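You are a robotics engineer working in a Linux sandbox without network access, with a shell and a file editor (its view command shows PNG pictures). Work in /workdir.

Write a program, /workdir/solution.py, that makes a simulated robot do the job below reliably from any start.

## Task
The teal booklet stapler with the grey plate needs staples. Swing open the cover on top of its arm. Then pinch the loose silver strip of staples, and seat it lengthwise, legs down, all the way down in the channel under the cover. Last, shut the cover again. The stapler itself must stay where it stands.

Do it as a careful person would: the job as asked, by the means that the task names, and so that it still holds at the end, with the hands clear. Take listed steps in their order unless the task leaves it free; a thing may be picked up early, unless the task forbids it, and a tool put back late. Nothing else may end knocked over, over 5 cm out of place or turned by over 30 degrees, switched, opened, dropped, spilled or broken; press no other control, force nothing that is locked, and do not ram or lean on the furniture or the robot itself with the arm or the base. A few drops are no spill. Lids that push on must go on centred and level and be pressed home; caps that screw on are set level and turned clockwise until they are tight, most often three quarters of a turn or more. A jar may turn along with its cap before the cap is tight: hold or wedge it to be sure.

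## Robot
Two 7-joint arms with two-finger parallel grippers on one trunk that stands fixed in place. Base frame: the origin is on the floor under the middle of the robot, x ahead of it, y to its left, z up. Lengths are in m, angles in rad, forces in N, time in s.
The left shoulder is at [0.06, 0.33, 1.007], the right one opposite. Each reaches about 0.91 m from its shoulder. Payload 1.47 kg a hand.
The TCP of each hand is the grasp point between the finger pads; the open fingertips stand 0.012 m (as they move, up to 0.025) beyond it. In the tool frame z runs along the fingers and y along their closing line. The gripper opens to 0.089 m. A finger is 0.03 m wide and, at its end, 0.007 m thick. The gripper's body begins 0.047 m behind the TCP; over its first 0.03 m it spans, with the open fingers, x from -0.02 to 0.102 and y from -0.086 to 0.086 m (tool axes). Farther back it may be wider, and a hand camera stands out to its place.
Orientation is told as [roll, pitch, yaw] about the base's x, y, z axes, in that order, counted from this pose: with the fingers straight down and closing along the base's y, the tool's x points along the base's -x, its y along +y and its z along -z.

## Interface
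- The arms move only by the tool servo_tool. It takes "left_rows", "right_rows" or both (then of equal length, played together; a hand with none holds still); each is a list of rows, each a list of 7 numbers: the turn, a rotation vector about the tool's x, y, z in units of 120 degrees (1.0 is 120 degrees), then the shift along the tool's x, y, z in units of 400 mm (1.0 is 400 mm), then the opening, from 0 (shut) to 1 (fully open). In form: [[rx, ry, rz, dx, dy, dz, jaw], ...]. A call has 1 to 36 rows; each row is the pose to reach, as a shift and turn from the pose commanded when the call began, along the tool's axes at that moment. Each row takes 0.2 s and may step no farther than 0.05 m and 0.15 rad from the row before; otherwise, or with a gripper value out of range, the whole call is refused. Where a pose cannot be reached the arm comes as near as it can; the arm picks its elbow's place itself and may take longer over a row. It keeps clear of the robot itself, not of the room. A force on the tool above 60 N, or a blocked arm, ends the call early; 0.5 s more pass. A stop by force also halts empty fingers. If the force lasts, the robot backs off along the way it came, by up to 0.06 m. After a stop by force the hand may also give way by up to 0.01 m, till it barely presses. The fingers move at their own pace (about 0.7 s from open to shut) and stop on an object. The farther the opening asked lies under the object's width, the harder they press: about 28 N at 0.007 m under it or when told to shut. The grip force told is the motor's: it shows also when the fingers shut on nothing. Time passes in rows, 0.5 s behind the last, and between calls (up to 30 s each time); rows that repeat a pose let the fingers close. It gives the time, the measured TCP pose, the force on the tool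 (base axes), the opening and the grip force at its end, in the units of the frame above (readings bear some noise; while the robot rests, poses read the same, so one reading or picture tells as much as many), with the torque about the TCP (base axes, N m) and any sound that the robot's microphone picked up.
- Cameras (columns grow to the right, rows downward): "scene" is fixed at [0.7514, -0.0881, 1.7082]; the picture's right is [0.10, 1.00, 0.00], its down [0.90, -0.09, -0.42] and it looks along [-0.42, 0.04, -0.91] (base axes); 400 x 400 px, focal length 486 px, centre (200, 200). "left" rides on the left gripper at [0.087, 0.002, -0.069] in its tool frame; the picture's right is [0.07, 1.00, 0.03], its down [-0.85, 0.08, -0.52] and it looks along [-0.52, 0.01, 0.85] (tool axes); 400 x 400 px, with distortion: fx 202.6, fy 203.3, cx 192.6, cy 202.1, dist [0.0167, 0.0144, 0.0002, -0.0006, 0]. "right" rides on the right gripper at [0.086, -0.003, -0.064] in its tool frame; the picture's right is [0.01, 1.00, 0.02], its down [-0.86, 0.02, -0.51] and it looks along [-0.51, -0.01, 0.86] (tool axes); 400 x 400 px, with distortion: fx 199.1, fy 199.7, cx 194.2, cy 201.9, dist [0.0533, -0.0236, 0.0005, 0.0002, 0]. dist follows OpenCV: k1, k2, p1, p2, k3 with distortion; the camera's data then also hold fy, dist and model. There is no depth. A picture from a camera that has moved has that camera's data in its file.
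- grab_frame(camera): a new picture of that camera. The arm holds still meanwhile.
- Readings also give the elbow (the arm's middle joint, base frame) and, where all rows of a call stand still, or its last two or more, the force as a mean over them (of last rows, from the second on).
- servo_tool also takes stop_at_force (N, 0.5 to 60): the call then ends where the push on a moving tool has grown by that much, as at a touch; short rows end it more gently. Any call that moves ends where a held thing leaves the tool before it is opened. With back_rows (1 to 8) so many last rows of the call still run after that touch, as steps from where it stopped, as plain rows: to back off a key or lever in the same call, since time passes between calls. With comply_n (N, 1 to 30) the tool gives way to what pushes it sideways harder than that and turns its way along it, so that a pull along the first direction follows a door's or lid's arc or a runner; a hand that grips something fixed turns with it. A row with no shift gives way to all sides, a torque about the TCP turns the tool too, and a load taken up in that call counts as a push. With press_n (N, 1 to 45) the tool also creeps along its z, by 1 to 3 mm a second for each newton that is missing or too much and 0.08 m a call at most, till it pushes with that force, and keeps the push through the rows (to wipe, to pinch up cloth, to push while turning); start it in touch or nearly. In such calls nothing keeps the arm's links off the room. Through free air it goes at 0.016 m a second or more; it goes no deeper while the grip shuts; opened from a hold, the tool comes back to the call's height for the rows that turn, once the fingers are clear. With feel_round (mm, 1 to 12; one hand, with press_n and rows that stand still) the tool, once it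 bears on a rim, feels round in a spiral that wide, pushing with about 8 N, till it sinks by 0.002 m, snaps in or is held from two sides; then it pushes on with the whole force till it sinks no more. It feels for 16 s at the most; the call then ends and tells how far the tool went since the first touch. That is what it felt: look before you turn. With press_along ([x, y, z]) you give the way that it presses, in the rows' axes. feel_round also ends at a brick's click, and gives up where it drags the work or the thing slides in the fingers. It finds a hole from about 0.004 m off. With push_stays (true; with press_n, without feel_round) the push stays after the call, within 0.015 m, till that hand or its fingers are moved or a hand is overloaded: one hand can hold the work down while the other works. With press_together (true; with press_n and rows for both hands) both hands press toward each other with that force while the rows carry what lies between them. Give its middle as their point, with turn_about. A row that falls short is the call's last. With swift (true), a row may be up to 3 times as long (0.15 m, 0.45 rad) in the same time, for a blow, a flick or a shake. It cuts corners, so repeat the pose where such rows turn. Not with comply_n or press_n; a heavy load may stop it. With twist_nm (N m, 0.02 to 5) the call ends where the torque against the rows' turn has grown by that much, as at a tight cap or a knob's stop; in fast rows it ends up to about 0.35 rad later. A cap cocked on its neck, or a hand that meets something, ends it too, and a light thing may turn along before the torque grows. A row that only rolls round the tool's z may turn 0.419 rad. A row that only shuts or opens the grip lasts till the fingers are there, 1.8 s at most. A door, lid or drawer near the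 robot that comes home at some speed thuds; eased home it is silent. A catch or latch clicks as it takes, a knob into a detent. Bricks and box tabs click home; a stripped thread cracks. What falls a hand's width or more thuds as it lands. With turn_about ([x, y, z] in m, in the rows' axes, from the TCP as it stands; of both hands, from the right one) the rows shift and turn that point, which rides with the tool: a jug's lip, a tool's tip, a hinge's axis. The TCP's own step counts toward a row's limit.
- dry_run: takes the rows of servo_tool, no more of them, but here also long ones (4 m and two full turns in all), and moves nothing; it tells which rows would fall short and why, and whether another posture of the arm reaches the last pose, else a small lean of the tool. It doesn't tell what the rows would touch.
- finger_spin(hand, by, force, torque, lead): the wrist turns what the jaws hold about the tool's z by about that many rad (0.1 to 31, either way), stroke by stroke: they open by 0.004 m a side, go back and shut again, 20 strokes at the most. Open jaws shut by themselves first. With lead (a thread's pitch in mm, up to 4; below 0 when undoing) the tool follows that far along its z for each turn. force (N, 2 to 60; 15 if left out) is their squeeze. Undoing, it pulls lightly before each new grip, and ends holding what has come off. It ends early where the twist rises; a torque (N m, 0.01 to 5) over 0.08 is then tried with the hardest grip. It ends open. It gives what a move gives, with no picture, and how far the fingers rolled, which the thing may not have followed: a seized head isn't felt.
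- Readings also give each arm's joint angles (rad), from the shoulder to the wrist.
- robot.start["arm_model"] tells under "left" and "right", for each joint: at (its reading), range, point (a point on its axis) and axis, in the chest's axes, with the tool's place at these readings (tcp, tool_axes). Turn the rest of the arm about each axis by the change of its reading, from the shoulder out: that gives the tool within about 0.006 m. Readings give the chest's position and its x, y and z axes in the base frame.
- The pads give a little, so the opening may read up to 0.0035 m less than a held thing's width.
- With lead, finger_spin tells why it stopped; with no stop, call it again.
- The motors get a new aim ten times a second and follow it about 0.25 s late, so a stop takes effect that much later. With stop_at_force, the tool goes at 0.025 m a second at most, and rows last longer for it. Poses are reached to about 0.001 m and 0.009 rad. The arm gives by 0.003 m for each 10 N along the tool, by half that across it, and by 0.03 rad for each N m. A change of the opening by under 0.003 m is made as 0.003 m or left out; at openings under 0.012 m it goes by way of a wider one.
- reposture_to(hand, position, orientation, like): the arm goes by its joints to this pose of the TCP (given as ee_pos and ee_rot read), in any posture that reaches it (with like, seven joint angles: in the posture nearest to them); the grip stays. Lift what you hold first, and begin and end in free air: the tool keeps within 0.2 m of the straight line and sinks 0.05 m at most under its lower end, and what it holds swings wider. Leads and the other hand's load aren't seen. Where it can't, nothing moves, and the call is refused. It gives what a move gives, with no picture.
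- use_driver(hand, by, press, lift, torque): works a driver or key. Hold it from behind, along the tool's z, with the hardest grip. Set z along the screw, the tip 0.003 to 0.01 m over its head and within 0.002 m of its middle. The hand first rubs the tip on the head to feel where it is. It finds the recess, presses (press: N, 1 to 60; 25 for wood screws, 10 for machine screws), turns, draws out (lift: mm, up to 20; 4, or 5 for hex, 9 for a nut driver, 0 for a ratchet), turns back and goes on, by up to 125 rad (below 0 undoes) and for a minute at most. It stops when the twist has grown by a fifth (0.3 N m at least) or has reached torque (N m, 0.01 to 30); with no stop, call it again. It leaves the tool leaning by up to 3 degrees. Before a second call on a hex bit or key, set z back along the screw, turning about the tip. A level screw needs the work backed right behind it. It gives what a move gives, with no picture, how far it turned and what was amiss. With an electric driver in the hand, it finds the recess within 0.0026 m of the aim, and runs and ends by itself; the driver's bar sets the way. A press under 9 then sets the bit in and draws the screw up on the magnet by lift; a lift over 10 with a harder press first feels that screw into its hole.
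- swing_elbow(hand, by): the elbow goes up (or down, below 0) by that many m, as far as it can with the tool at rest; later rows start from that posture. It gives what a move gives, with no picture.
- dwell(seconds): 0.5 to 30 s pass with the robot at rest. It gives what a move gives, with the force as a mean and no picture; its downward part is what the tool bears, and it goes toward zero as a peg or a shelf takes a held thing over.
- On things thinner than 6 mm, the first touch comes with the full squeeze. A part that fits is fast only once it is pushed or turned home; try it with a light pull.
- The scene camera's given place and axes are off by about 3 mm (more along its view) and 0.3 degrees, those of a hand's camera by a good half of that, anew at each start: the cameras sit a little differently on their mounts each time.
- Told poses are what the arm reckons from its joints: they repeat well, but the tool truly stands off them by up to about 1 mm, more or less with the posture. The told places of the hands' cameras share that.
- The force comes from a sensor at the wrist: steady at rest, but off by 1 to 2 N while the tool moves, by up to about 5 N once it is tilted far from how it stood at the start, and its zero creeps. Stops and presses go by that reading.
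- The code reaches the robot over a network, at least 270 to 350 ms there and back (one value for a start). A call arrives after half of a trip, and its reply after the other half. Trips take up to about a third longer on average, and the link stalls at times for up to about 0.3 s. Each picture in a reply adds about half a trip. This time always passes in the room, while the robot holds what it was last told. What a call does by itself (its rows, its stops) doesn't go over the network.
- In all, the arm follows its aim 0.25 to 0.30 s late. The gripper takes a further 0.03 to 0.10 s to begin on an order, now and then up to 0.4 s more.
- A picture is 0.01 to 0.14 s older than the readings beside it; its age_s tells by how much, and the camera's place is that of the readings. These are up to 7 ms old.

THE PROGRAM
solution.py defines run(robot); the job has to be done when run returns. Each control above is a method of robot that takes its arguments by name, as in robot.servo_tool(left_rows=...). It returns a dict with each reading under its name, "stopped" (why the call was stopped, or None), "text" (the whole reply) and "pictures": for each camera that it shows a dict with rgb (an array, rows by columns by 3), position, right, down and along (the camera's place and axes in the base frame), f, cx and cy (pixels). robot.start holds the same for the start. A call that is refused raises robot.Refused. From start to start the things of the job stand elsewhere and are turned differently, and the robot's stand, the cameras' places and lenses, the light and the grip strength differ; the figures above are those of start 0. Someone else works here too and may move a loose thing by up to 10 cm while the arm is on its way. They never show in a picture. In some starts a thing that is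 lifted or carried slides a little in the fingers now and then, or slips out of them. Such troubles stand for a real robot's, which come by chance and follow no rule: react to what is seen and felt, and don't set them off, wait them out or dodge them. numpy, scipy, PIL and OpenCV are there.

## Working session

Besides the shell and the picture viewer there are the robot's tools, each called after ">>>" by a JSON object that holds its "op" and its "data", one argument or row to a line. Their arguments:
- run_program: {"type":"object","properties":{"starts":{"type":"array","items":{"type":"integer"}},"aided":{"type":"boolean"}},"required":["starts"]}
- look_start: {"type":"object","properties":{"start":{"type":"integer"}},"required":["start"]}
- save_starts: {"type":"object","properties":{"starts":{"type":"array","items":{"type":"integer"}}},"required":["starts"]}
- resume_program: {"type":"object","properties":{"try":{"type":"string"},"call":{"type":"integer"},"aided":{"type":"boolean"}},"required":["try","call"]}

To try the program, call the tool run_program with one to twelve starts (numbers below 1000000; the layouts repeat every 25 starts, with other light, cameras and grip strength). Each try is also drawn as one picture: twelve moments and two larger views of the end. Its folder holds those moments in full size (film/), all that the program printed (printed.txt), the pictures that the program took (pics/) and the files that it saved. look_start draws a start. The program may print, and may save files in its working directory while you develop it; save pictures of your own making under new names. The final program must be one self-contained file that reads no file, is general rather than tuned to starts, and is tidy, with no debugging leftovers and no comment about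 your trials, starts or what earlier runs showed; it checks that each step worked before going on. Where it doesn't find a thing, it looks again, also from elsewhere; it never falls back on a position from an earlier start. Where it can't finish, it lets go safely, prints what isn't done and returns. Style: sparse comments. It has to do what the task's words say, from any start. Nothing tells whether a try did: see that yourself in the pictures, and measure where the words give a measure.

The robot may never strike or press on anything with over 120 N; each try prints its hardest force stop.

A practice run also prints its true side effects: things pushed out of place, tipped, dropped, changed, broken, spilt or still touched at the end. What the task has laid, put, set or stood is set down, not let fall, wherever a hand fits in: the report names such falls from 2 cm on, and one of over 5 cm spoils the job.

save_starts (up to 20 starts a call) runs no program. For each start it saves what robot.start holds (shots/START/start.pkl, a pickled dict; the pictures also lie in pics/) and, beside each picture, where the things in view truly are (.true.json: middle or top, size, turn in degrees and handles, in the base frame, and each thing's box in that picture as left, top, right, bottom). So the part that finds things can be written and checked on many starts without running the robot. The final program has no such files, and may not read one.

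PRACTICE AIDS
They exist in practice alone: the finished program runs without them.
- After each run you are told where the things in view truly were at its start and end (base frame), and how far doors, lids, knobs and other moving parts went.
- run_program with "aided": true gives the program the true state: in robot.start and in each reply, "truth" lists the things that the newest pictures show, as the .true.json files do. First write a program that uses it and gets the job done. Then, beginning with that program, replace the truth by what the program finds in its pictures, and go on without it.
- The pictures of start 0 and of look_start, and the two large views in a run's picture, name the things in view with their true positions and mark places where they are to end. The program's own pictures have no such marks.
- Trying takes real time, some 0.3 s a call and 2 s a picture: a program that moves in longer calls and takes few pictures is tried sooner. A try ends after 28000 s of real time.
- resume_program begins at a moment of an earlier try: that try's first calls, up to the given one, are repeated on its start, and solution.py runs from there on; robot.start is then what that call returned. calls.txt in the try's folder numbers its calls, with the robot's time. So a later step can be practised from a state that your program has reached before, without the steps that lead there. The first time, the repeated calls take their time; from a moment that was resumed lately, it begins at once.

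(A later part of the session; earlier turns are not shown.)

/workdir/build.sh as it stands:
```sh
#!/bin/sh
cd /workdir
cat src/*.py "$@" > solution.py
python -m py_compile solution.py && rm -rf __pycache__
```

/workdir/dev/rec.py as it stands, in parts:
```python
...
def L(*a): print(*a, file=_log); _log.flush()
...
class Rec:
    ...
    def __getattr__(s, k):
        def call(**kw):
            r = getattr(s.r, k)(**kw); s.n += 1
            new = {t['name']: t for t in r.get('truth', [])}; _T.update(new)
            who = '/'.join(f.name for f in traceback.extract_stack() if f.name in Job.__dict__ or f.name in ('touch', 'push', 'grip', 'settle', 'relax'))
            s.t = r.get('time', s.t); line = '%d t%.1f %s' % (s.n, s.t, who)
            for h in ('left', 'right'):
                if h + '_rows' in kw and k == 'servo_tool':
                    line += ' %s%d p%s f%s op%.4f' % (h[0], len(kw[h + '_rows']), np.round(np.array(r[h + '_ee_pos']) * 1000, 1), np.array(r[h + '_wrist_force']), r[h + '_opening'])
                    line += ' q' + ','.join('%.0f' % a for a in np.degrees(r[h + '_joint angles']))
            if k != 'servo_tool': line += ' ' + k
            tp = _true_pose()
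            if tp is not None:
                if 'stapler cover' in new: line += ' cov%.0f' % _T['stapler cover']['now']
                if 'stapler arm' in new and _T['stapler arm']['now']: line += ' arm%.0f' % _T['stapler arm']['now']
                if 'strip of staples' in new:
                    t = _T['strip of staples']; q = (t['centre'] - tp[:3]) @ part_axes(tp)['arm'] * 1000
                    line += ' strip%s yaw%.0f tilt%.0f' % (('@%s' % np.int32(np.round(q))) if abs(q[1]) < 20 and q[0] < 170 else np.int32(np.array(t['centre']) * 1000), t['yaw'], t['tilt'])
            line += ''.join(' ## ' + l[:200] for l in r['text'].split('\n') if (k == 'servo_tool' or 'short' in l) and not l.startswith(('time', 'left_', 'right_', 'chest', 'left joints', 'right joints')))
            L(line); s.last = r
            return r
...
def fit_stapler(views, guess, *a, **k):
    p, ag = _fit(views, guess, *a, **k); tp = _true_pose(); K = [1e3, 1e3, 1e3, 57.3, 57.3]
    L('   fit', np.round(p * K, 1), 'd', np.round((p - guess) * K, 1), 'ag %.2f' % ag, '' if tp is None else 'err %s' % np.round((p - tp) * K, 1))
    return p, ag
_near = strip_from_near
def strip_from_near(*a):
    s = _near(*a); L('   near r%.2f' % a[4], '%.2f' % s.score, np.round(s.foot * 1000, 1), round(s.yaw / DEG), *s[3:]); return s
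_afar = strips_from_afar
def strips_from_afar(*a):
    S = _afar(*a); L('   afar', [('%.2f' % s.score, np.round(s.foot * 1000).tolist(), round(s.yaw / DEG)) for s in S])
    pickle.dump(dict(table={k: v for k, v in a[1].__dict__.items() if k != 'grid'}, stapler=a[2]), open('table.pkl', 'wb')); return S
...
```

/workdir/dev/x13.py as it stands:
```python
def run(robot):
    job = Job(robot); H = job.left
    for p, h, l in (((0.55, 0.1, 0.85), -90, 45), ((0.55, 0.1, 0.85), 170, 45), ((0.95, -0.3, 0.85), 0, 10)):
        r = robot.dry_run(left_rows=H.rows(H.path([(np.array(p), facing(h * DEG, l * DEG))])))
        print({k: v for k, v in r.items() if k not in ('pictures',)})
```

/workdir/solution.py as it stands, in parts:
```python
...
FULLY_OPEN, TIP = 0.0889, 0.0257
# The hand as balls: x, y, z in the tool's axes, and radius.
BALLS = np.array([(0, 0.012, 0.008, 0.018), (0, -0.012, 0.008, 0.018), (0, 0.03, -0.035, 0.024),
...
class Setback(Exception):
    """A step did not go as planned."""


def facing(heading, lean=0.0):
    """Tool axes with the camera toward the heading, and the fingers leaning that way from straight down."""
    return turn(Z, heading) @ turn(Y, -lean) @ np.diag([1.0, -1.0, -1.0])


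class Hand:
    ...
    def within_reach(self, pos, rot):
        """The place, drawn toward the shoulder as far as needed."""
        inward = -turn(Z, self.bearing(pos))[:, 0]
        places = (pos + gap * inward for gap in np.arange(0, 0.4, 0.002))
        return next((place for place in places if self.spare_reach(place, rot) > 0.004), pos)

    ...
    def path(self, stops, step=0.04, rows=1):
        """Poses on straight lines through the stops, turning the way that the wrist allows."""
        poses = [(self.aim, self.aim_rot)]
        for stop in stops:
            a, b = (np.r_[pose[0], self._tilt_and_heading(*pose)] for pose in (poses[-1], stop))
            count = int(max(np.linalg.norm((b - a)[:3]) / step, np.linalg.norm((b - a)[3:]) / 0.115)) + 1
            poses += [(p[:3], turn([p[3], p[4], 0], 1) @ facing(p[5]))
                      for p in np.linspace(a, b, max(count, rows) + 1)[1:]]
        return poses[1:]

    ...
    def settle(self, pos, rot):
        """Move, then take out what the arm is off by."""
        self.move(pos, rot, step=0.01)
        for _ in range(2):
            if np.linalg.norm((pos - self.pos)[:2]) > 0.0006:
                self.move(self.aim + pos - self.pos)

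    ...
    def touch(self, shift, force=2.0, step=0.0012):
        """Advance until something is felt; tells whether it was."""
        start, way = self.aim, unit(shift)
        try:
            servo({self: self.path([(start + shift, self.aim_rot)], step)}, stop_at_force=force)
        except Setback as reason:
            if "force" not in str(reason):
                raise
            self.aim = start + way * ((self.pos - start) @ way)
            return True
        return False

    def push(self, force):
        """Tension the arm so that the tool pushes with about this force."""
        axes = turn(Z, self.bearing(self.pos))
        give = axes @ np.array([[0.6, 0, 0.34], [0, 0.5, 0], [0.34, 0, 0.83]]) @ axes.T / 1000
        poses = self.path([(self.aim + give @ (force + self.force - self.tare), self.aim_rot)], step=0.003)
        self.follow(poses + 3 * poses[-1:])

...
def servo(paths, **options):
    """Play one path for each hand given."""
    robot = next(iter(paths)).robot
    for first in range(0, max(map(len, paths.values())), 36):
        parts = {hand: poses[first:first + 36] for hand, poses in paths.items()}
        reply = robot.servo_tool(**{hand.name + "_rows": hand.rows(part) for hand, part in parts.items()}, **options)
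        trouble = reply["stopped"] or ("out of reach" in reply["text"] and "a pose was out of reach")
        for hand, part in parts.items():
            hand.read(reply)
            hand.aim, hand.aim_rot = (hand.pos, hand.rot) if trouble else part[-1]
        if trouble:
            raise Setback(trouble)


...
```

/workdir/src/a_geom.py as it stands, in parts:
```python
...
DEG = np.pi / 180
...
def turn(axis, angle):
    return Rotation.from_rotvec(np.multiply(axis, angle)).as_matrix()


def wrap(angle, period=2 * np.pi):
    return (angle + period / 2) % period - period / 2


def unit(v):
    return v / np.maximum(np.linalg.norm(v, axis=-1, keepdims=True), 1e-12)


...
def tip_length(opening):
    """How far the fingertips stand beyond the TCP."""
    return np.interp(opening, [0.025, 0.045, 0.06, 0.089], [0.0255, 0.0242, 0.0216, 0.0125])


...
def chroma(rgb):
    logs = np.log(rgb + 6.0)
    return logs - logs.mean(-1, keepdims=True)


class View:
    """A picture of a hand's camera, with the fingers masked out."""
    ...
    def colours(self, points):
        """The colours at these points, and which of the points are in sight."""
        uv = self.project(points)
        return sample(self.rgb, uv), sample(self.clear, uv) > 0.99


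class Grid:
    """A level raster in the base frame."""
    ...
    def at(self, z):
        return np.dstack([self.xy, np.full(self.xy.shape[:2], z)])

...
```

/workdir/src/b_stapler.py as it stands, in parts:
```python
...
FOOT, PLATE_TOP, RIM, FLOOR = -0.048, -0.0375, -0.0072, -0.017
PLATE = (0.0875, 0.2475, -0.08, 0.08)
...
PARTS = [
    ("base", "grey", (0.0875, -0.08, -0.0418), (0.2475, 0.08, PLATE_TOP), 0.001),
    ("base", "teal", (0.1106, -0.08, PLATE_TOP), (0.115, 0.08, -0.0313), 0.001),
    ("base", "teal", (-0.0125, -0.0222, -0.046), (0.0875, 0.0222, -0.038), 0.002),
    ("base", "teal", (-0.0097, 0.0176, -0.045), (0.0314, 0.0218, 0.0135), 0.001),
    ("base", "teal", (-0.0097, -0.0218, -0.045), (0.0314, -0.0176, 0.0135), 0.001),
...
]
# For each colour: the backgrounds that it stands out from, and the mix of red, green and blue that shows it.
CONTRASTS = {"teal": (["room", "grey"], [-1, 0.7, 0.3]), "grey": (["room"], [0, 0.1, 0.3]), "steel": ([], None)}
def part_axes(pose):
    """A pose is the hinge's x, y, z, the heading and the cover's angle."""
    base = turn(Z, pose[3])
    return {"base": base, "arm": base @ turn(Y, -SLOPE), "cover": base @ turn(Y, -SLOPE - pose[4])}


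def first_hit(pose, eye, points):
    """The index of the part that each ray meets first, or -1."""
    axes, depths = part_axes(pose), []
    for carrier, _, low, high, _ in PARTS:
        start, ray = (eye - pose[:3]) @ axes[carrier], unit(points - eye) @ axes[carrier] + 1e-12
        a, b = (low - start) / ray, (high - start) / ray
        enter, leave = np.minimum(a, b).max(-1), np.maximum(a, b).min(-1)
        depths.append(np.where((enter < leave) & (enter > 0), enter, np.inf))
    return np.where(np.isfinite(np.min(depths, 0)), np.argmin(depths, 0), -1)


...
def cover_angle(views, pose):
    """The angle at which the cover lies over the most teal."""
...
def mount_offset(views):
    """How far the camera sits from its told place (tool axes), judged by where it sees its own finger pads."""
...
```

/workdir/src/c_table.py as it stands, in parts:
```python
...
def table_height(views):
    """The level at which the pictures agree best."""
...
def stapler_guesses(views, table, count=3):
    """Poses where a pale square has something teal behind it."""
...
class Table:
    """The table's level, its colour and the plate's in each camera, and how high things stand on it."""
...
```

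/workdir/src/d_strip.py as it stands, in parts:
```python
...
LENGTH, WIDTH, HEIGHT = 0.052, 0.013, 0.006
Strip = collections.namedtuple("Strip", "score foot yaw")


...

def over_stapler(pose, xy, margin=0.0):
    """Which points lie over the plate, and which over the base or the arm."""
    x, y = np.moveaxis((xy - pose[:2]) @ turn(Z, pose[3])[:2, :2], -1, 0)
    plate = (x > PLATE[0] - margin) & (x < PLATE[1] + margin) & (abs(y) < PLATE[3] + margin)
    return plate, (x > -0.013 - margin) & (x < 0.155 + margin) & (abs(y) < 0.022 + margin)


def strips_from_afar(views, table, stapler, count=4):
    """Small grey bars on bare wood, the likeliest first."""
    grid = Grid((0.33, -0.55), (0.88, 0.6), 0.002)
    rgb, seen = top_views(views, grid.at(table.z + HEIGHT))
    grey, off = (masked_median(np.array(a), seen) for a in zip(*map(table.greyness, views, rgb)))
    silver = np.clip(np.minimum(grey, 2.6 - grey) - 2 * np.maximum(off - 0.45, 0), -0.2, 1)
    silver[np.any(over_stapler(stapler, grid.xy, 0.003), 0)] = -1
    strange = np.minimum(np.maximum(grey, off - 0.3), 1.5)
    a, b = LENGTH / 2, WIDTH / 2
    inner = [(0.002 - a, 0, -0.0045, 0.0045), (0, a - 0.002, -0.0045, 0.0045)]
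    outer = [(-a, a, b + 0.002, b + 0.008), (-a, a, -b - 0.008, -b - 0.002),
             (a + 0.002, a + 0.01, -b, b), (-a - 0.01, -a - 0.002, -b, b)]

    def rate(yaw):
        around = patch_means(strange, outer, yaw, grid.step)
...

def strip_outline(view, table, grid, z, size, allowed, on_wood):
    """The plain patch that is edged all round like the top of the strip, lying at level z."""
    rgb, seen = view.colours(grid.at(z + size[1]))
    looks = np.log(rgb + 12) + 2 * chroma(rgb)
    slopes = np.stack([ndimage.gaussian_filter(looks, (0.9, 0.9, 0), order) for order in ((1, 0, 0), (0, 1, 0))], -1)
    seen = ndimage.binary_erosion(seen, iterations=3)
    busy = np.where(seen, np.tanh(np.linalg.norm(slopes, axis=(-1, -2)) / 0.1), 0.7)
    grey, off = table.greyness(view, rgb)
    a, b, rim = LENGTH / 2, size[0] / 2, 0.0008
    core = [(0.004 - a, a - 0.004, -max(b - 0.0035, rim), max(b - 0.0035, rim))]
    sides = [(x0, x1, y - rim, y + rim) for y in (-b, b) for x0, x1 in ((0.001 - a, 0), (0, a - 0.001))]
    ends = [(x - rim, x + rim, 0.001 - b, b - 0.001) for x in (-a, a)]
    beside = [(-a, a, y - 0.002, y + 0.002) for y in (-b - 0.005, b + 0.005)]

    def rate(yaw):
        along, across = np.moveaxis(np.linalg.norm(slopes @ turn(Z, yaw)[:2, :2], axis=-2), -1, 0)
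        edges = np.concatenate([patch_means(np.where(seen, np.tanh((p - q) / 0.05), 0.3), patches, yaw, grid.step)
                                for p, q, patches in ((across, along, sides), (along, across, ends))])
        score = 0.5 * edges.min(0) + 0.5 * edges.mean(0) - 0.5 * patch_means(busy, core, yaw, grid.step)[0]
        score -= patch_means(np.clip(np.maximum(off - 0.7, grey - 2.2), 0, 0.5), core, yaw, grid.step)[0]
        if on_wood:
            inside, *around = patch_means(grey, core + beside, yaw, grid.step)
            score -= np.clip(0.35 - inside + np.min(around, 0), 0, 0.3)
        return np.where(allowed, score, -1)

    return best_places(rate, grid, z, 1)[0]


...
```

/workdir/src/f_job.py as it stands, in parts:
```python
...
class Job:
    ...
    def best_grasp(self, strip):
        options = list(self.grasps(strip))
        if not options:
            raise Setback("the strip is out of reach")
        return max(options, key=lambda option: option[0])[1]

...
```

```bash
cd /workdir; cp -r src src_v1; cat > src/e_hand.py <<'E'


# ---------------------------------------------------------------- the hands

FULLY_OPEN, TIP = 0.0889, 0.0257


class Setback(Exception):
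    """A step did not go as planned."""


def facing(heading, lean=0.0, roll=0.0):
    """Tool axes with the camera toward the heading, and the fingers leaning that way from straight down."""
    return turn(Z, heading) @ turn(Y, -lean) @ turn(X, roll + np.pi)


def pad_corner(width):
    """The lowest point of a leaning hand: midway between the corners of its pads."""
    return np.array([-0.015, 0.0, tip_length(width)])


def hand_balls(width):
    """The hand as balls: x, y, z in the tool's axes, and radius."""
    gap, tip = width / 2, tip_length(width)
    half = [(x, gap + 0.0035, tip - z, 0.0035) for x in (-0.012, 0, 0.012) for z in (0.003, 0.014, 0.026)]
    half += [(-0.012, gap / 3, tip - 0.003, 0.0035), (0, gap + 0.006, tip - 0.025, 0.011),
             (0, gap + 0.009, tip - 0.05, 0.018), (0, gap + 0.025, tip - 0.07, 0.02), (0, 0.02, -0.085, 0.04)]
    body = [(0.08, 0, -0.068, 0.027), (0, 0, -0.13, 0.045), (0, 0, -0.18, 0.05), (0, 0, -0.24, 0.05)]
    return np.vstack([half, np.multiply(half, [1, -1, 1, 1]), body])


class Hand:
    def __init__(self, robot, name):
        self.robot, self.name = robot, name
        self.side = 1 if name == "left" else -1
        self.shoulder = np.array([0.06, 0.33 * self.side, 1.007])
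        self.mount_error, self.tare = np.zeros(3), np.zeros(3)
        self.read(robot.start)
        self.aim, self.aim_rot, self.width = self.pos, self.rot, FULLY_OPEN

    def read(self, reply):
        self.pos = np.array(reply[self.name + "_ee_pos"], float)
        self.rot = Rotation.from_euler("xyz", reply[self.name + "_ee_rot"]).as_matrix() @ facing(np.pi)
        self.force = np.array(reply[self.name + "_wrist_force"], float)
        self.opening, self.joints = reply[self.name + "_opening"], reply[self.name + "_joint angles"]
        self.text = reply.get("text") or ""

    def look(self):
        return View(self.robot.grab_frame(camera=self.name)["pictures"][self.name], self)

    def corner(self):
        return self.pos + self.rot @ pad_corner(self.opening)

    def bearing(self, pos):
        return np.arctan2(pos[1] - self.shoulder[1], pos[0] - self.shoulder[0])

    def wrist(self, pos, rot):
        back = pos - 0.247 * rot[:, 2]
        return back + 0.076 * unit(rot[:, :2] @ ((self.shoulder - back) @ rot[:, :2]))

    def spare_reach(self, pos, rot):
        return 0.649 - np.linalg.norm(self.wrist(pos, rot) - self.shoulder)

    def within_reach(self, pos, rot):
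        """The place, drawn toward the shoulder as far as needed."""
        inward = -turn(Z, self.bearing(pos))[:, 0]
        places = (pos + gap * inward for gap in np.arange(0, 0.4, 0.002))
        return next((place for place in places if self.spare_reach(place, rot) > 0.004), pos)

    def balls(self, pos, rot, width):
        """Centres and radii of balls that cover the hand and the forearm."""
        local, wrist = hand_balls(width), self.wrist(pos, rot)
        rise = np.sqrt(max(0.33 ** 2 - np.sum((wrist - self.shoulder) ** 2) / 4, 0))
        forearm = 0.75 * wrist + 0.25 * self.shoulder + 0.4 * rise * Z
        return np.vstack([pos + local[:, :3] @ rot.T, wrist, forearm]), np.r_[local[:, 3], 0.05, 0.05]

    def _angles(self, pos, rot):
        heading, pitch, roll = Rotation.from_matrix(rot @ turn(X, np.pi)).as_euler("ZYX")
        middle = self.bearing(pos) - 0.2 * self.side
        return middle + wrap(heading - middle), -pitch, roll

    def path(self, stops, step=0.04, rows=1):
        """Poses on straight lines through the stops, turning the way that the wrist allows."""
        poses = [(self.aim, self.aim_rot)]
        for stop in stops:
            a, b = (np.r_[pose[0], self._angles(*pose)] for pose in (poses[-1], stop))
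            heading, lean, roll = abs(b - a)[3:]
            count = int(max(np.linalg.norm((b - a)[:3]) / step, np.hypot(heading + roll, lean) / 0.13)) + 1
            poses += [(p[:3], facing(*p[3:])) for p in np.linspace(a, b, max(count, rows) + 1)[1:]]
        return poses[1:]

    def rows(self, poses):
        return [np.r_[Rotation.from_matrix(self.aim_rot.T @ rot).as_rotvec() / (120 * DEG),
                      (pos - self.aim) @ self.aim_rot / 0.4, self.width / FULLY_OPEN].tolist() for pos, rot in poses]

    def can_follow(self, poses):
        some = poses[::-(len(poses) // 36 + 1)][::-1]
        return "fall short" not in self.robot.dry_run(**{self.name + "_rows": self.rows(some)})["text"]

    def follow(self, poses):
        servo({self: poses})

    def move(self, pos, rot=None, step=0.04):
        self.follow(self.path([(pos, self.aim_rot if rot is None else rot)], step))

    def unwind(self, pos, rot):
        """Go to a pose in free air by the joints, ending with the elbow up and the wrist unflipped."""
        angles = Rotation.from_matrix(rot @ facing(np.pi).T).as_euler("xyz")
        reply = self.robot.reposture_to(hand=self.name, position=pos.tolist(), orientation=angles.tolist(),
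                                        like=[-self.bearing(pos), -0.3, 0.0, 1.9, 0.0, 1.3, 0.0])
        self.read(reply)
        self.aim, self.aim_rot = self.pos, self.rot
        if reply["stopped"]:
            raise Setback(reply["stopped"])

    def settle(self, pos, rot):
        """Move, then take out what the arm is off by."""
        self.move(pos, rot, step=0.01)
        for gain in (1.0, 0.6):
            if np.linalg.norm((pos - self.pos)[:2]) > 0.0006:
                self.move(self.aim + gain * (pos - self.pos))

    def grip(self, width):
        self.width = width
        self.follow([(self.aim, self.aim_rot)])

    def touch(self, shift, force=2.0, step=0.001):
        """Advance until something is felt; tells whether it was."""
        start, way = self.aim, unit(shift)
        rot = self.aim_rot
        try:
            servo({self: self.path([(start + shift, rot)], step)}, stop_at_force=force)
        except Setback as reason:
            if "force" not in str(reason):
                raise
            self.aim, self.aim_rot = start + way * ((self.pos - start) @ way), rot
            return True
        return False

    def push(self, force, step=0.003):
        """Tension the arm so that the tool pushes with about this force."""
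        axes = turn(Z, self.bearing(self.pos))
        give = axes @ np.array([[0.6, 0, 0.34], [0, 0.5, 0], [0.34, 0, 0.83]]) @ axes.T / 1000
        poses = self.path([(self.aim + give @ (force + self.force - self.tare), self.aim_rot)], step)
        self.follow(poses + 3 * poses[-1:])

    def relax(self):
        if np.linalg.norm(self.aim - self.pos) > 0.003:
            self.move(self.pos, step=0.005)


def servo(paths, **options):
    """Play one path for each hand given."""
    robot = next(iter(paths)).robot
    for first in range(0, max(map(len, paths.values())), 36):
        parts = {hand: poses[first:first + 36] for hand, poses in paths.items()}
        reply = robot.servo_tool(**{hand.name + "_rows": hand.rows(part) for hand, part in parts.items()}, **options)
        trouble = reply["stopped"] or ("out of reach" in reply["text"] and "a pose was out of reach")
        for hand, part in parts.items():
            hand.read(reply)
            hand.aim, hand.aim_rot = (hand.pos, hand.rot) if trouble else part[-1]
        if trouble:
            raise Setback(trouble)


def move_both(goals):
    rows = max(len(hand.path([goal])) for hand, goal in goals.items())
    servo({hand: hand.path([goal], rows=rows) for hand, goal in goals.items()})
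E
```

```text
(no output)
```

```bash
cd /workdir; sed -i 's/like=\[-self.bearing(pos), /like=[-self.side * self.bearing(pos), /' src/e_hand.py
python - <<'E'
s=open('src/a_geom.py').read()
s=s.replace("[0.025, 0.045, 0.06, 0.089], [0.0255, 0.0242, 0.0216, 0.0125]","[0.025, 0.045, 0.06, 0.072, 0.089], [0.0255, 0.0242, 0.0216, 0.0186, 0.0125]")
open('src/a_geom.py','w').write(s)
s=open('src/b_stapler.py').read()
s=s.replace('''def first_hit(pose''','''def over_stapler(pose, xy, margin=0.0):
    """Which points lie over the plate, and which over the base or the arm."""
    x, y = np.moveaxis((xy - pose[:2]) @ turn(Z, pose[3])[:2, :2], -1, 0)
    plate = (x > PLATE[0] - margin) & (x < PLATE[1] + margin) & (abs(y) < PLATE[3] + margin)
    return plate, (x > -0.013 - margin) & (x < 0.155 + margin) & (abs(y) < 0.022 + margin)


def floor_level(pose, xy):
    """How high over the table the plate, its guide or the base stands at these points."""
    local = (xy - pose[:2]) @ turn(Z, pose[3])[:2, :2]
    return np.max([np.all((local > low[:2]) & (local < high[:2]), -1) * (high[2] - FOOT)
                   for carrier, _, low, high, _ in PARTS if carrier == "base"], 0)


def stapler_distance(pose, points):
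    local = {carrier: (points - pose[:3]) @ axes for carrier, axes in part_axes(pose).items()}
    return np.min([np.linalg.norm(local[carrier] - np.clip(local[carrier], low, high), axis=-1)
                   for carrier, _, low, high, _ in PARTS], 0)


def first_hit(pose''')
open('src/b_stapler.py','w').write(s)
s=open('src/d_strip.py').read()
a=s.index('def over_stapler'); b=s.index('def strips_from_afar'); s=s[:a]+s[b:]
s=s.replace('''Strip = collections.namedtuple("Strip", "score foot yaw")
''','''LEGS_DOWN, ON_SIDE, LEGS_UP = "legs down", "on its side", "legs up"
Strip = collections.namedtuple("Strip", "score foot yaw lie", defaults=[0.0, LEGS_DOWN])


def footprint(strip):
    spots = np.array(list(itertools.product(np.linspace(-0.027, 0.027, 19), (-0.007, 0.007))))
    return strip.foot[:2] + spots @ turn(Z, strip.yaw)[:2, :2].T
''')
s=s.replace('''def strip_outline(view, table, grid, z, size, allowed, on_wood):''','''def strip_outline(view, table, stapler, grid, z, size, allowed):''')
s=s.replace('''    seen = ndimage.binary_erosion(seen, iterations=3)
''','''    hidden = np.isin(first_hit(stapler, view.origin, grid.at(z + size[1])), [ARM, COVER])
    seen = ndimage.binary_erosion(seen & ~hidden, iterations=3)
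''').replace("        if on_wood:","        if z == table.z:")
a=s.index('def strip_from_near')
s=s[:a]+'''def top_colours(view, strip, height, spots):
    """The colours at spots (along, across) of the strip's top."""
    rgb, seen = view.colours(strip.foot + height * Z + spots @ turn(Z, strip.yaw)[:, :2].T)
    return np.log(rgb + 12) + 2 * chroma(rgb), seen


def sharpen(view, strip, size):
    """Shift and turn the outline until the steps of colour across it are greatest."""
    a, b = LENGTH / 2, size[0] / 2
    edges = [((x - 0.005, y), (x + 0.005, y), (0, 1)) for x in (-0.018, -0.006, 0.006, 0.018) for y in (-b, b)]
    edges += [((x, 0.001 - b), (x, b - 0.001), (1, 0)) for x in (-a, a)]
    spots = np.array([[np.linspace(start, end, 12) + np.multiply(across, gap) for start, end, across in edges]
                      for gap in (-0.0006, 0.0006)])

    def moved(change):
        return strip._replace(foot=strip.foot + [change[0], change[1], 0], yaw=strip.yaw + change[2] / a)

    def blur(change):
        looks, seen = top_colours(view, moved(change), size[1], spots)
        steps = ((looks[0] - looks[1]) * seen.all(0)[..., None]).mean(1)
        return -np.sqrt(np.linalg.norm(steps, axis=-1) + 0.02).sum()

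    simplex = np.vstack([np.zeros(3), 0.0005 * np.eye(3)])
    return moved(optimize.fmin(blur, simplex[0], initial_simplex=simplex, xtol=2e-5, ftol=1e-3, disp=False))


def hollowness(view, strip):
    """How plainly a dark line runs just inside both ends, as it does when the legs point up."""
    spots = np.array(list(itertools.product(np.arange(0.019, 0.0261, 0.00025), np.linspace(-0.004, 0.004, 9))))
    depths = []
    for end in (1, -1):
        profile = top_colours(view, strip, HEIGHT, spots * end)[0].reshape(-1, 27).mean(1)
        rims = np.minimum(np.maximum.accumulate(profile), np.maximum.accumulate(profile[::-1])[::-1])
        depths.append(np.max(rims - profile))
    return np.mean(depths)


def strip_from_near(view, table, stapler, centre, radius):
    """The best match within a radius: flat or on its side, on the table or on the plate."""
    grid = Grid(centre[:2] - radius - 0.035, centre[:2] + radius + 0.035, 0.001)
    plate, base = over_stapler(stapler, grid.xy)
    near = (np.linalg.norm(grid.xy - centre[:2], axis=-1) < radius) & ~base
    floors = [(table.z, near & ~plate), (table.z + PLATE_TOP - FOOT, near & plate)]
    sizes = {LEGS_DOWN: (WIDTH, HEIGHT), ON_SIDE: (HEIGHT, WIDTH)}
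    found = [strip_outline(view, table, stapler, grid, z, size, allowed)._replace(lie=lie)
             for z, allowed in floors if allowed.any() for lie, size in sizes.items()]
    strip = max(found + [Strip(-1.0, centre)], key=lambda strip: strip.score)
    return sharpen(view, strip, sizes[strip.lie])
'''
open('src/d_strip.py','w').write(s)
s=open('src/b_stapler.py').read()
s=s.replace('''# For each colour:''','''ARM, COVER = 5, 6
# For each colour:''')
open('src/b_stapler.py','w').write(s)
E
cat > src/f_job.py <<'E'


# ---------------------------------------------------------------- the job

Stance = collections.namedtuple("Stance", "merit hand heading lean pos rot")
LEVER, WIDE_OPEN, SEAT = 0.14, 96 * DEG, 0.098
ALL_ROUND = np.arange(0, 360, 30) * DEG
LEANS, TURNED_OVER = np.array([35, 45, 55]) * DEG, -22 * DEG
ASTRIDE = LENGTH + 0.012


def bite(lean):
    """Where the pads' corners take the strip so that they fit the channel: behind its middle, over its foot."""
    return 0.009 * np.cos(2 * lean), 0.0105 - 0.009 * np.sin(2 * lean)


def best_first(stances):
    return sorted(stances, key=lambda stance: -stance.merit)


class Job:
    def __init__(self, robot):
        self.hands = self.left, self.right = Hand(robot, "left"), Hand(robot, "right")
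        self.stapler = self.table = self.rolled_from = None
        self.leads = []

    # Looking round

    def survey(self, shift=0.0):
        self.left.width = self.right.width = FULLY_OPEN
        move_both({hand: (np.array([0.40, 0.21 * hand.side, 1.17]), hand.aim_rot) for hand in self.hands})
        views = []
        for row, x in enumerate((0.42, 0.52, 0.62)):
            for y in np.array([0.14, 0.0, -0.14]) * (-1) ** row:
                rot = facing(0, 30 * DEG)
                move_both({hand: (hand.within_reach(np.array([x + shift, y + 0.21 * hand.side, 1.18]), rot), rot)
                           for hand in self.hands})
                views += [hand.look() for hand in self.hands]
        return views

    def find_things(self, attempt):
        views = self.survey(shift=(0.0, -0.06, 0.05)[attempt % 3])
        for hand in self.hands:
            own = [view for view in views if view.hand == hand.name]
            offset = mount_offset(own)
            hand.mount_error = hand.mount_error + offset
            for view in own:
                view.origin = view.origin + view.tool @ offset
        for guess in stapler_guesses(views, table_height(views)):
            guess[4] = cover_angle(views, guess)
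            pose, agreement = fit_stapler(views, guess, [0.02, 0.02, 0.02, 0.2, 0.2])
            if agreement > 0.5:
                self.stapler, self.table = pose, Table(views, pose)
                self.leads = strips_from_afar(views, self.table, pose)
                return
        raise Setback("the stapler was not found")

    def refit(self, views, slack=(0.004, 0.004, 0.001, 0.03, 0.05)):
        pose, agreement = fit_stapler(views, self.stapler, slack, reaches=(10, 7, 5, 3, 2.5))
        if agreement < 0.4:
            raise Setback("the stapler is not as it was last seen")
        self.stapler = pose

    def on_stapler(self, part, point):
        return self.stapler[:3] + part_axes(self.stapler)[part] @ point

    # Getting about

    def other(self, hand):
        return self.right if hand is self.left else self.left

    def room(self, hand, pos, rot, width):
        """The gap between the hand and what stands on the table. The stapler is known best: its gap counts triple."""
        centres, radii = hand.balls(pos, rot, width)
        offsets = centres[:, None] - self.table.obstacles
        offsets[..., 2] = np.maximum(offsets[..., 2], 0)
        return min(np.min(np.linalg.norm(offsets, axis=-1).min(1, initial=1.0) - radii),
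                   3 * np.min(stapler_distance(self.stapler, centres) - radii))

    def ease(self, hand, pos, rot, width):
        """About 1 for a pose with room and reach to spare, below 0 for one without."""
        room, spare = self.room(hand, pos, rot, width), hand.spare_reach(pos, rot)
        return 20 * min(room, 0.04) + 4 * min(spare, 0.05) + 200 * min(room - 0.006, spare - 0.008, 0)

    def stances(self, point, headings, leans, width, hands=None):
        """Ways to bring the corners of the pads to a point."""
        found = []
        for hand, heading, lean in itertools.product(hands or self.hands, headings, leans):
            rot = facing(heading, lean)
            pos = point - rot @ pad_corner(width)
            twist = abs(wrap(heading - hand.bearing(pos)))
            if twist < 112 * DEG and hand.spare_reach(pos, rot) > 0.005:
                merit = self.ease(hand, pos, rot, width) - 0.05 * twist + 0.02 * np.trace(rot.T @ hand.aim_rot)
                found.append(Stance(merit, hand, heading, lean, pos, rot))
        return best_first(found)

    def travel(self, hand, pos, rot):
        """Go up, across at the lowest level that is clear, and down."""
        def room(poses):
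            return min(self.room(hand, *pose, hand.width) for pose in poses)

        ends = [(hand.aim, hand.aim_rot), (pos, rot)]
        lowest, safe = max(hand.aim[2], pos[2]), self.table.z + 0.32
        for level in [*np.arange(lowest, safe, 0.02), max(lowest, safe)]:
            stops = [(hand.within_reach(np.array([*p[:2], level]), r), r) for p, r in ends]
            poses = [(hand.within_reach(p, r), r) for p, r in hand.path(stops + ends[1:], step=0.03)]
            if room(poses) >= min(0.04, room(ends) - 0.004):
                break
        if not hand.can_follow(poses):
            stops = [(hand.within_reach(np.array([*p[:2], max(lowest, safe)]), r), r) for p, r in ends]
            hand.move(*stops[0])
            hand.unwind(*stops[1])
            poses = hand.path(ends[1:], step=0.03)
        hand.follow(poses)

    def park(self, hand):
        home = np.array([0.36, 0.42 * hand.side, 1.17]), facing(0, 15 * DEG)
        if np.linalg.norm(hand.aim - home[0]) > 0.02:
            self.travel(hand, *home)
        if abs(hand.joints[4]) > 90 * DEG:
            hand.unwind(*home)

    def hover(self, stance, height, width):
        hand = stance.hand
        self.park(self.other(hand))
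        hand.width = width
        self.travel(hand, hand.within_reach(stance.pos + height * Z, stance.rot), stance.rot)
        return hand

    def withdraw(self):
        """Let go, and take both hands away."""
        for hand in sorted(self.hands, key=lambda hand: -hand.pos[2]):
            try:
                hand.relax()
                if hand.width > 0 and hand.opening > hand.width + 0.002:
                    hand.grip(min(hand.opening + 0.012, FULLY_OPEN))
                if self.table:
                    if hand.pos[2] < self.table.z + 0.25:
                        hand.move(hand.within_reach(hand.aim - 0.04 * hand.rot[:, 2], hand.aim_rot), step=0.015)
                    self.park(hand)
            except (Setback, hand.robot.Refused) as reason:
                print(f"The {hand.name} hand stopped on its way back: {reason}.")

    # The cover

    def cover_axes(self, angle):
        return part_axes([*self.stapler[:4], angle])["cover"]

    def hold_pose(self, hand):
        heading = self.stapler[3]
        rot = turn(turn(Z, heading) @ X, -33 * DEG * hand.side) @ facing(heading + 15 * DEG * hand.side)
        return self.on_stapler("base", (0.178, 0.027 * hand.side, PLATE_TOP + 0.006)) - TIP * rot[:, 2], rot

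    def pinch_pose(self, angle, back=0.0):
        rot = facing(self.stapler[3], 35 * DEG + 0.75 * max(angle - 55 * DEG, 0))
        return self.stapler[:3] + LEVER * self.cover_axes(angle)[:, 0] - (0.017 + back) * rot[:, 2], rot

    def pinched_angle(self, hand):
        x, _, z = (hand.pos + 0.017 * hand.rot[:, 2] - self.stapler[:3]) @ self.cover_axes(0)
        return np.arctan2(z, x)

    def hook_pose(self, hand, ahead=0.0):
        """The shut fingers slanting in under the cover's lip from the side."""
        rot = self.cover_axes(0) @ facing(-90 * DEG * hand.side, 62 * DEG)
        return self.on_stapler("arm", (0.156 + ahead, 0.0155 * hand.side, -0.009)) - rot @ (0.015, 0, 0.012), rot

    def stroke_pose(self, angle):
        """The shut fingertips lying against the top of the cover, and near its end once it is nearly shut."""
        rot, axes = facing(self.stapler[3], 35 * DEG), self.cover_axes(angle)
        along = np.interp(angle, [6 * DEG, 22 * DEG], [0.157, 0.135])
        tip = axes @ (along, 0, 0.0065 + 0.015 * abs(rot[:, 0] @ axes[:, 2]))
        return self.stapler[:3] + tip - TIP * rot[:, 2], rot

    def above_hold(self, hand):
        return self.on_stapler("base", (0.09, 0.115 * hand.side, 0.25))

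    def above_cover(self, hand):
        return self.on_stapler("base", (-0.08, 0.03 * hand.side, 0.27))

    def hold_plate(self, holder):
        self.park(self.other(holder))
        pos, rot = self.hold_pose(holder)
        holder.width = 0.0
        holder.follow(holder.path([(self.above_hold(holder), rot), (pos + 0.1 * Z, rot)]))
        self.refit([holder.look()])
        pos, rot = self.hold_pose(holder)
        holder.move(pos + 0.012 * Z, rot, step=0.02)
        holder.tare = holder.force
        if not holder.touch(-0.025 * Z, force=3, step=0.002):
            raise Setback("the plate was not felt")
        for force in (8, 18, 32):
            holder.push(-force * Z)

    def release_plate(self, holder):
        holder.relax()
        stops = holder.aim - 0.05 * holder.rot[:, 2], self.above_hold(holder)
        holder.follow(holder.path([(pos, holder.aim_rot) for pos in stops]))

    def pull_catch(self, worker):
        """Pull up harder and harder until the hand gets away."""
        up = self.cover_axes(self.stapler[4])[:, 2]
        start = worker.pos @ up
        for pull in np.arange(3, 46, 3):
            if pull > 20:
                self.other(worker).push(-min(1.6 * pull, 48) * Z)
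            worker.push(pull * up)
            if worker.pos @ up > start + 0.007:
                return
        raise Setback("the cover does not give")

    def pry_catch(self):
        """Free a stiff catch from below, where the fingers need no grip."""
        worker = max(self.hands, key=lambda hand: self.ease(hand, *self.hook_pose(hand, 0.025), 0.0))
        self.hold_plate(self.other(worker))
        worker.width = 0.0
        pos, rot = self.hook_pose(worker)
        self.travel(worker, pos - 0.05 * rot[:, 2], rot)
        self.refit([worker.look()])
        worker.settle(*self.hook_pose(worker))
        worker.tare = worker.force
        if worker.touch(0.012 * self.cover_axes(0)[:, 2]):
            self.pull_catch(worker)
        worker.relax()
        worker.move(worker.aim - 0.05 * rot[:, 2], step=0.015)
        views = [worker.look()]
        self.park(worker)
        self.release_plate(self.other(worker))
        self.see_cover(views + [self.other(worker).look()])

    def see_cover(self, views):
        self.stapler[4] = cover_angle(views, self.stapler)
        self.refit(views)

    def open_cover(self, attempt):
        if attempt:
            self.find_things(attempt)
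            if self.stapler[4] < 4 * DEG:
                self.pry_catch()
        if self.stapler[4] > 90 * DEG:
            return
        holder, worker = self.hands
        if min(holder.spare_reach(*self.hold_pose(holder)), worker.spare_reach(*self.pinch_pose(0))) < 0.015:
            holder, worker = worker, holder
        self.hold_plate(holder)
        pos, rot = self.pinch_pose(self.stapler[4], back=0.05)
        worker.width = 0.046
        worker.follow(worker.path([(self.above_cover(worker), rot), (pos, rot)]))
        self.refit([worker.look()])
        worker.move(*self.pinch_pose(self.stapler[4]), step=0.012)
        worker.tare = worker.force
        worker.grip(0.023)
        if not 0.029 < worker.opening < 0.036:
            raise Setback("the fingers missed the cover")
        self.pull_catch(worker)
        worker.follow(worker.path(map(self.pinch_pose, np.linspace(self.pinched_angle(worker), WIDE_OPEN, 28)[1:])))
        self.stapler[4] = self.pinched_angle(worker)
        worker.relax()
        worker.grip(0.05)
        worker.move(worker.aim - 0.05 * worker.rot[:, 2], step=0.02)
        views = [worker.look()]
        worker.move(self.above_cover(worker))
        self.park(worker)
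        self.release_plate(holder)
        self.see_cover(views + [holder.look()])
        if self.stapler[4] < 88 * DEG:
            raise Setback("the cover did not stay open")

    def shut_cover(self, attempt):
        """Stroke the cover down and press it home, without a jolt that would set the strip sliding."""
        hand = max(self.hands, key=lambda hand: hand.spare_reach(*self.stroke_pose(0)))
        self.park(self.other(hand))
        start = self.stapler[4] + 6 * DEG
        pos, rot = self.stroke_pose(start + 6 * DEG)
        hand.width = 0.0
        self.travel(hand, self.above_cover(hand), rot)
        hand.follow(hand.path([(pos + 0.05 * Z, rot), self.stroke_pose(start)]))
        hand.follow(hand.path(map(self.stroke_pose, np.arange(4 * DEG, start, 3 * DEG)[::-1])))
        self.stapler[4] = 0.0
        hand.tare, rest = hand.force, hand.aim
        for press in np.arange(32, 50, 4):
            hand.push(-press * Z, step=0.008)
            if clicked := "click" in hand.text:
                break
        hand.move(rest, step=0.002)
        hand.move(rest + 0.05 * Z, step=0.015)
        self.travel(hand, self.on_stapler("base", (0.12, 0.1 * hand.side, 0.09)),
                    facing(self.stapler[3] - 60 * DEG * hand.side, 45 * DEG))
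        self.see_cover([hand.look()])
        if self.stapler[4] > (4 if clicked else 1) * DEG:
            raise Setback("the cover did not latch")

    # The strip

    def channel_pose(self, hand, lean, height, x=SEAT, aside=0.0, width=LENGTH):
        """The hand leaning in from its own side, with the corners of its pads this high over the channel's floor."""
        rot = part_axes(self.stapler)["arm"] @ facing(-90 * DEG * hand.side, lean)
        point = self.on_stapler("arm", (x, hand.side * bite(lean)[0] + aside, FLOOR + height))
        return point - rot @ pad_corner(width), rot

    def over_floor(self, hand):
        return (hand.corner() - self.stapler[:3]) @ part_axes(self.stapler)["arm"][:, 2] - FLOOR

    def channel_ease(self, grasp):
        return self.ease(grasp.hand, *self.channel_pose(grasp.hand, grasp.lean, 0.024), ASTRIDE)

    def grasps(self, strip):
        """Ways to pinch the strip by its ends."""
        if np.ptp(floor_level(self.stapler, footprint(strip))) > 0:
            return []
        found = []
        for heading, lean in itertools.product(strip.yaw + np.array([90, -90]) * DEG, LEANS):
            behind, over = bite(lean)
            for grasp in self.stances(strip.foot + turn(Z, heading) @ (-behind, 0, over), [heading], [lean], ASTRIDE):
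                if strip.lie == LEGS_DOWN:
                    bonus = max(self.channel_ease(grasp), 0) - 0.3 * abs(lean - 43 * DEG)
                else:
                    bonus = 0.6 * lean + 0.5 * (self.rolled_from is not None and np.cos(heading - self.rolled_from) > 0)
                if grasp.merit > 0:
                    found.append(grasp._replace(merit=grasp.merit + bonus))
        return best_first(found)

    def handiness(self, strip):
        return max((grasp.merit for grasp in self.grasps(strip)), default=0.0)

    def sight_strip(self):
        """Look from near at each place where the strip may lie."""
        while self.leads:
            lead = self.leads[0]
            close = [(grasp, 0.06, 0.03) for grasp in self.grasps(lead)[:1] if lead.score > 0]
            wide = [(stance, 0.0, 0.13) for stance in self.stances(lead.foot + 0.19 * Z, ALL_ROUND, [0, 0.3], 0.09)[:1]]
            for stance, height, radius in close + wide:
                view = self.hover(stance, height, FULLY_OPEN).look()
                strip = strip_from_near(view, self.table, self.stapler, lead.foot, radius)
                if strip.score > 0.55:
                    self.leads = [strip]
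                    return strip
            self.leads.pop(0)
        raise Setback("the strip was not found")

    def drag(self, strip):
        """Slide the strip under a fingertip to where it can be pinched."""
        plans, levels = [], floor_level(self.stapler, footprint(strip))
        for heading, length in itertools.product(ALL_ROUND + self.stapler[3], (0.04, 0.08)):
            shift = length * turn(Z, heading)[:, 0]
            way = floor_level(self.stapler, footprint(strip) + np.linspace(0, shift[:2], 20)[:, None])
            goal = strip._replace(foot=np.array([*(strip.foot + shift)[:2], self.table.z + way[-1].max()]))
            if np.all(way <= levels):
                bare = 1.0 if way[-1].max() else self.table.bare(goal.foot)
                away = min(stapler_distance(self.stapler, goal.foot + 0.04 * Z), 0.08)
                plans.append((self.handiness(goal) + 2 * bare + 5 * away - 2 * length, shift, goal))
        _, shift, goal = max(plans, key=lambda plan: plan[0], default=(0, None, None))
        stances = self.stances(strip.foot + 0.012 * Z, ALL_ROUND, [15 * DEG, *LEANS], 0.0)
        if goal is None or not stances:
            raise Setback("the strip is out of reach")
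        stance = max(stances, key=lambda s: s.merit + self.ease(s.hand, s.pos + shift, s.rot, 0.0))
        hand = self.hover(stance, 0.012, 0.0)
        hand.tare = hand.force
        hand.touch(-0.03 * Z)
        hand.push(-4 * Z)
        hand.move(hand.aim + shift - (hand.corner()[2] - goal.foot[2] - HEIGHT) * Z * (np.ptp(levels) > 0), step=0.005)
        hand.move(hand.aim + 0.02 * Z, step=0.01)
        self.leads = [goal]

    def reach_strip(self):
        """Bring the open fingers just over the strip, wherever it lies by then."""
        strip = self.sight_strip()
        for _ in range(8):
            grasps = self.grasps(strip)
            if not grasps:
                self.drag(strip)
                strip = self.sight_strip()
                continue
            grasp = grasps[0]
            view = self.hover(grasp, 0.016, ASTRIDE + 0.008).look()
            seen = strip_from_near(view, self.table, self.stapler, strip.foot, 0.02)
            if seen.lie == LEGS_DOWN and hollowness(view, seen) > 0.12:
                seen = seen._replace(lie=LEGS_UP)
            if seen.score < 0.45:
                strip = self.sight_strip()
            elif seen.lie != strip.lie or np.linalg.norm(seen.foot - strip.foot) > 0.006:
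                strip = seen
            else:
                spin = turn(Z, wrap(seen.yaw - strip.yaw, np.pi))
                return seen, grasp._replace(pos=seen.foot + spin @ (grasp.pos - strip.foot), rot=spin @ grasp.rot)
        raise Setback("the strip could not be got at")

    def lift_strip(self, grasp):
        hand = grasp.hand
        hand.width = ASTRIDE
        hand.settle(grasp.pos + 0.008 * Z, grasp.rot)
        if not hand.touch(-0.018 * Z) or hand.pos[2] > grasp.pos[2] + 0.001:
            raise Setback("the fingers did not come down beside the strip")
        hand.move(hand.aim + (bite(grasp.lean)[1] + (tip_length(LENGTH) - tip_length(ASTRIDE)) * np.cos(grasp.lean)) * Z)
        hand.grip(LENGTH - 0.005)
        hand.move(hand.within_reach(hand.aim + 0.02 * Z, grasp.rot), step=0.008)
        self.check_held(hand)

    def holds(self, hand):
        return hand.width < LENGTH and abs(hand.opening - LENGTH) < 0.0025

    def check_held(self, hand):
        if not self.holds(hand):
            raise Setback("the strip is not in the fingers")

    def set_down(self, strip, grasp):
        """Lay the strip where it is easy to pinch; a quarter turn further over unless its legs point down."""
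        hand, rolling, options = grasp.hand, strip.lie != LEGS_DOWN, []
        for x, y in itertools.product((0.03, 0.09, 0.15), (-0.2, -0.14, 0.14, 0.2, 0.26)):
            foot = self.on_stapler("base", (x, y, FOOT))
            worth = 3 * self.table.bare(foot) - np.linalg.norm(foot - hand.pos)
            for stance in self.stances(foot, ALL_ROUND, [TURNED_OVER if rolling else grasp.lean], ASTRIDE, [hand]):
                there = strip._replace(foot=foot, yaw=stance.heading + np.pi / 2)
                options.append((worth + stance.merit + self.handiness(there), stance, there))
        _, stance, there = max(options, key=lambda option: option[0], default=(0, grasp, strip))
        self.hover(stance, 0.03, hand.width)
        self.check_held(hand)
        hand.touch(-0.035 * Z)
        hand.grip(ASTRIDE + 0.008)
        hand.move(hand.aim + 0.03 * Z)
        self.leads, self.rolled_from = [there], stance.heading if rolling else None

    def lay_in(self, grasp):
        """Set the strip on the channel's floor. A drop would set it sliding down the slope."""
        hand = grasp.hand
        self.travel(hand, *self.channel_pose(hand, grasp.lean, 0.026))
        self.refit([hand.look()])
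        forward, _, up = part_axes(self.stapler)["arm"].T
        for aside in (0.0, 0.0025, -0.0025, 0.005, -0.005):
            self.check_held(hand)
            hand.settle(*self.channel_pose(hand, grasp.lean, 0.018, aside=aside * hand.side))
            if hand.touch(-0.022 * up) and self.over_floor(hand) < 0.0065:
                break
        else:
            raise Setback("the strip does not go down into the channel")
        self.check_held(hand)
        hand.grip(ASTRIDE)
        hand.move(hand.aim + 0.001 * up)
        hand.move(hand.aim - 0.003 * forward, step=0.001)
        hand.move(hand.aim + 0.03 * up, step=0.005)

    def fell_into_channel(self, hand):
        """Feel with the shut fingertips whether the strip lies flat in the channel."""
        hand.width = 0.0
        _, across, up = part_axes(self.stapler)["arm"].T
        for x in (0.105, 0.052):
            pos, rot = self.channel_pose(hand, LEANS[0], 0.026, x, width=0.0)
            tilted = turn(across, 10 * DEG) @ rot
            self.travel(hand, pos + (rot - tilted) @ pad_corner(0.0), tilted)
            hand.touch(-0.028 * up, force=3)
            level = self.over_floor(hand)
            hand.move(hand.aim + 0.025 * up, step=0.002)
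            if abs(level - HEIGHT - 0.001) < 0.002:
                return True
        return False

    def seat_strip(self, attempt):
        if not self.leads:
            self.find_things(attempt)
        for _ in range(6):
            strip, grasp = self.reach_strip()
            hand = grasp.hand
            self.lift_strip(grasp)
            try:
                if strip.lie == LEGS_DOWN and self.channel_ease(grasp) > 0.3:
                    return self.lay_in(grasp)
                self.set_down(strip, grasp)
            except Setback:
                if self.holds(hand):
                    self.set_down(strip, grasp)
                    raise
                self.leads, self.rolled_from = [Strip(0.0, np.array([*hand.corner()[:2], self.table.z]))], None
                if over_stapler(self.stapler, hand.corner()[:2], 0.01)[1] and self.fell_into_channel(hand):
                    return
                raise
        raise Setback("the strip could not be taken legs down")


def run(robot):
    job = Job(robot)
    steps = [("find the stapler", job.find_things, 3), ("open the cover", job.open_cover, 3),
             ("seat the strip", job.seat_strip, 7), ("shut the cover", job.shut_cover, 3)]
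    for done, (name, step, attempts) in enumerate(steps):
        for attempt in range(attempts):
            try:
                step(attempt)
                break
            except (Setback, robot.Refused) as reason:
                print(f"Could not {name}: {reason}.")
                job.withdraw()
        else:
            print("Not done: " + ", ".join(step[0] for step in steps[done:]) + ".")
            return
    job.withdraw()
    print("The stapler is loaded and shut.")
E
cat >> dev/rec.py <<'E'
_hollow = hollowness
def hollowness(*a):
    h = _hollow(*a); L('   hollow %.3f' % h); return h
_lift = Job.lift_strip
def lift_strip(self, g):
    L('   grasp', g.hand.name, 'merit %.2f' % g.merit, 'heading', round(wrap(g.heading) / DEG), 'lean', round(g.lean / DEG), 'chan %.2f' % self.channel_ease(g)); _lift(self, g)
Job.lift_strip = lift_strip
_of = Job.over_floor
def over_floor(self, h):
    z = _of(self, h); L('   over_floor %.1f' % (1000 * z)); return z
Job.over_floor = over_floor
E
./build.sh dev/rec.py
```

```text
(no output)
```

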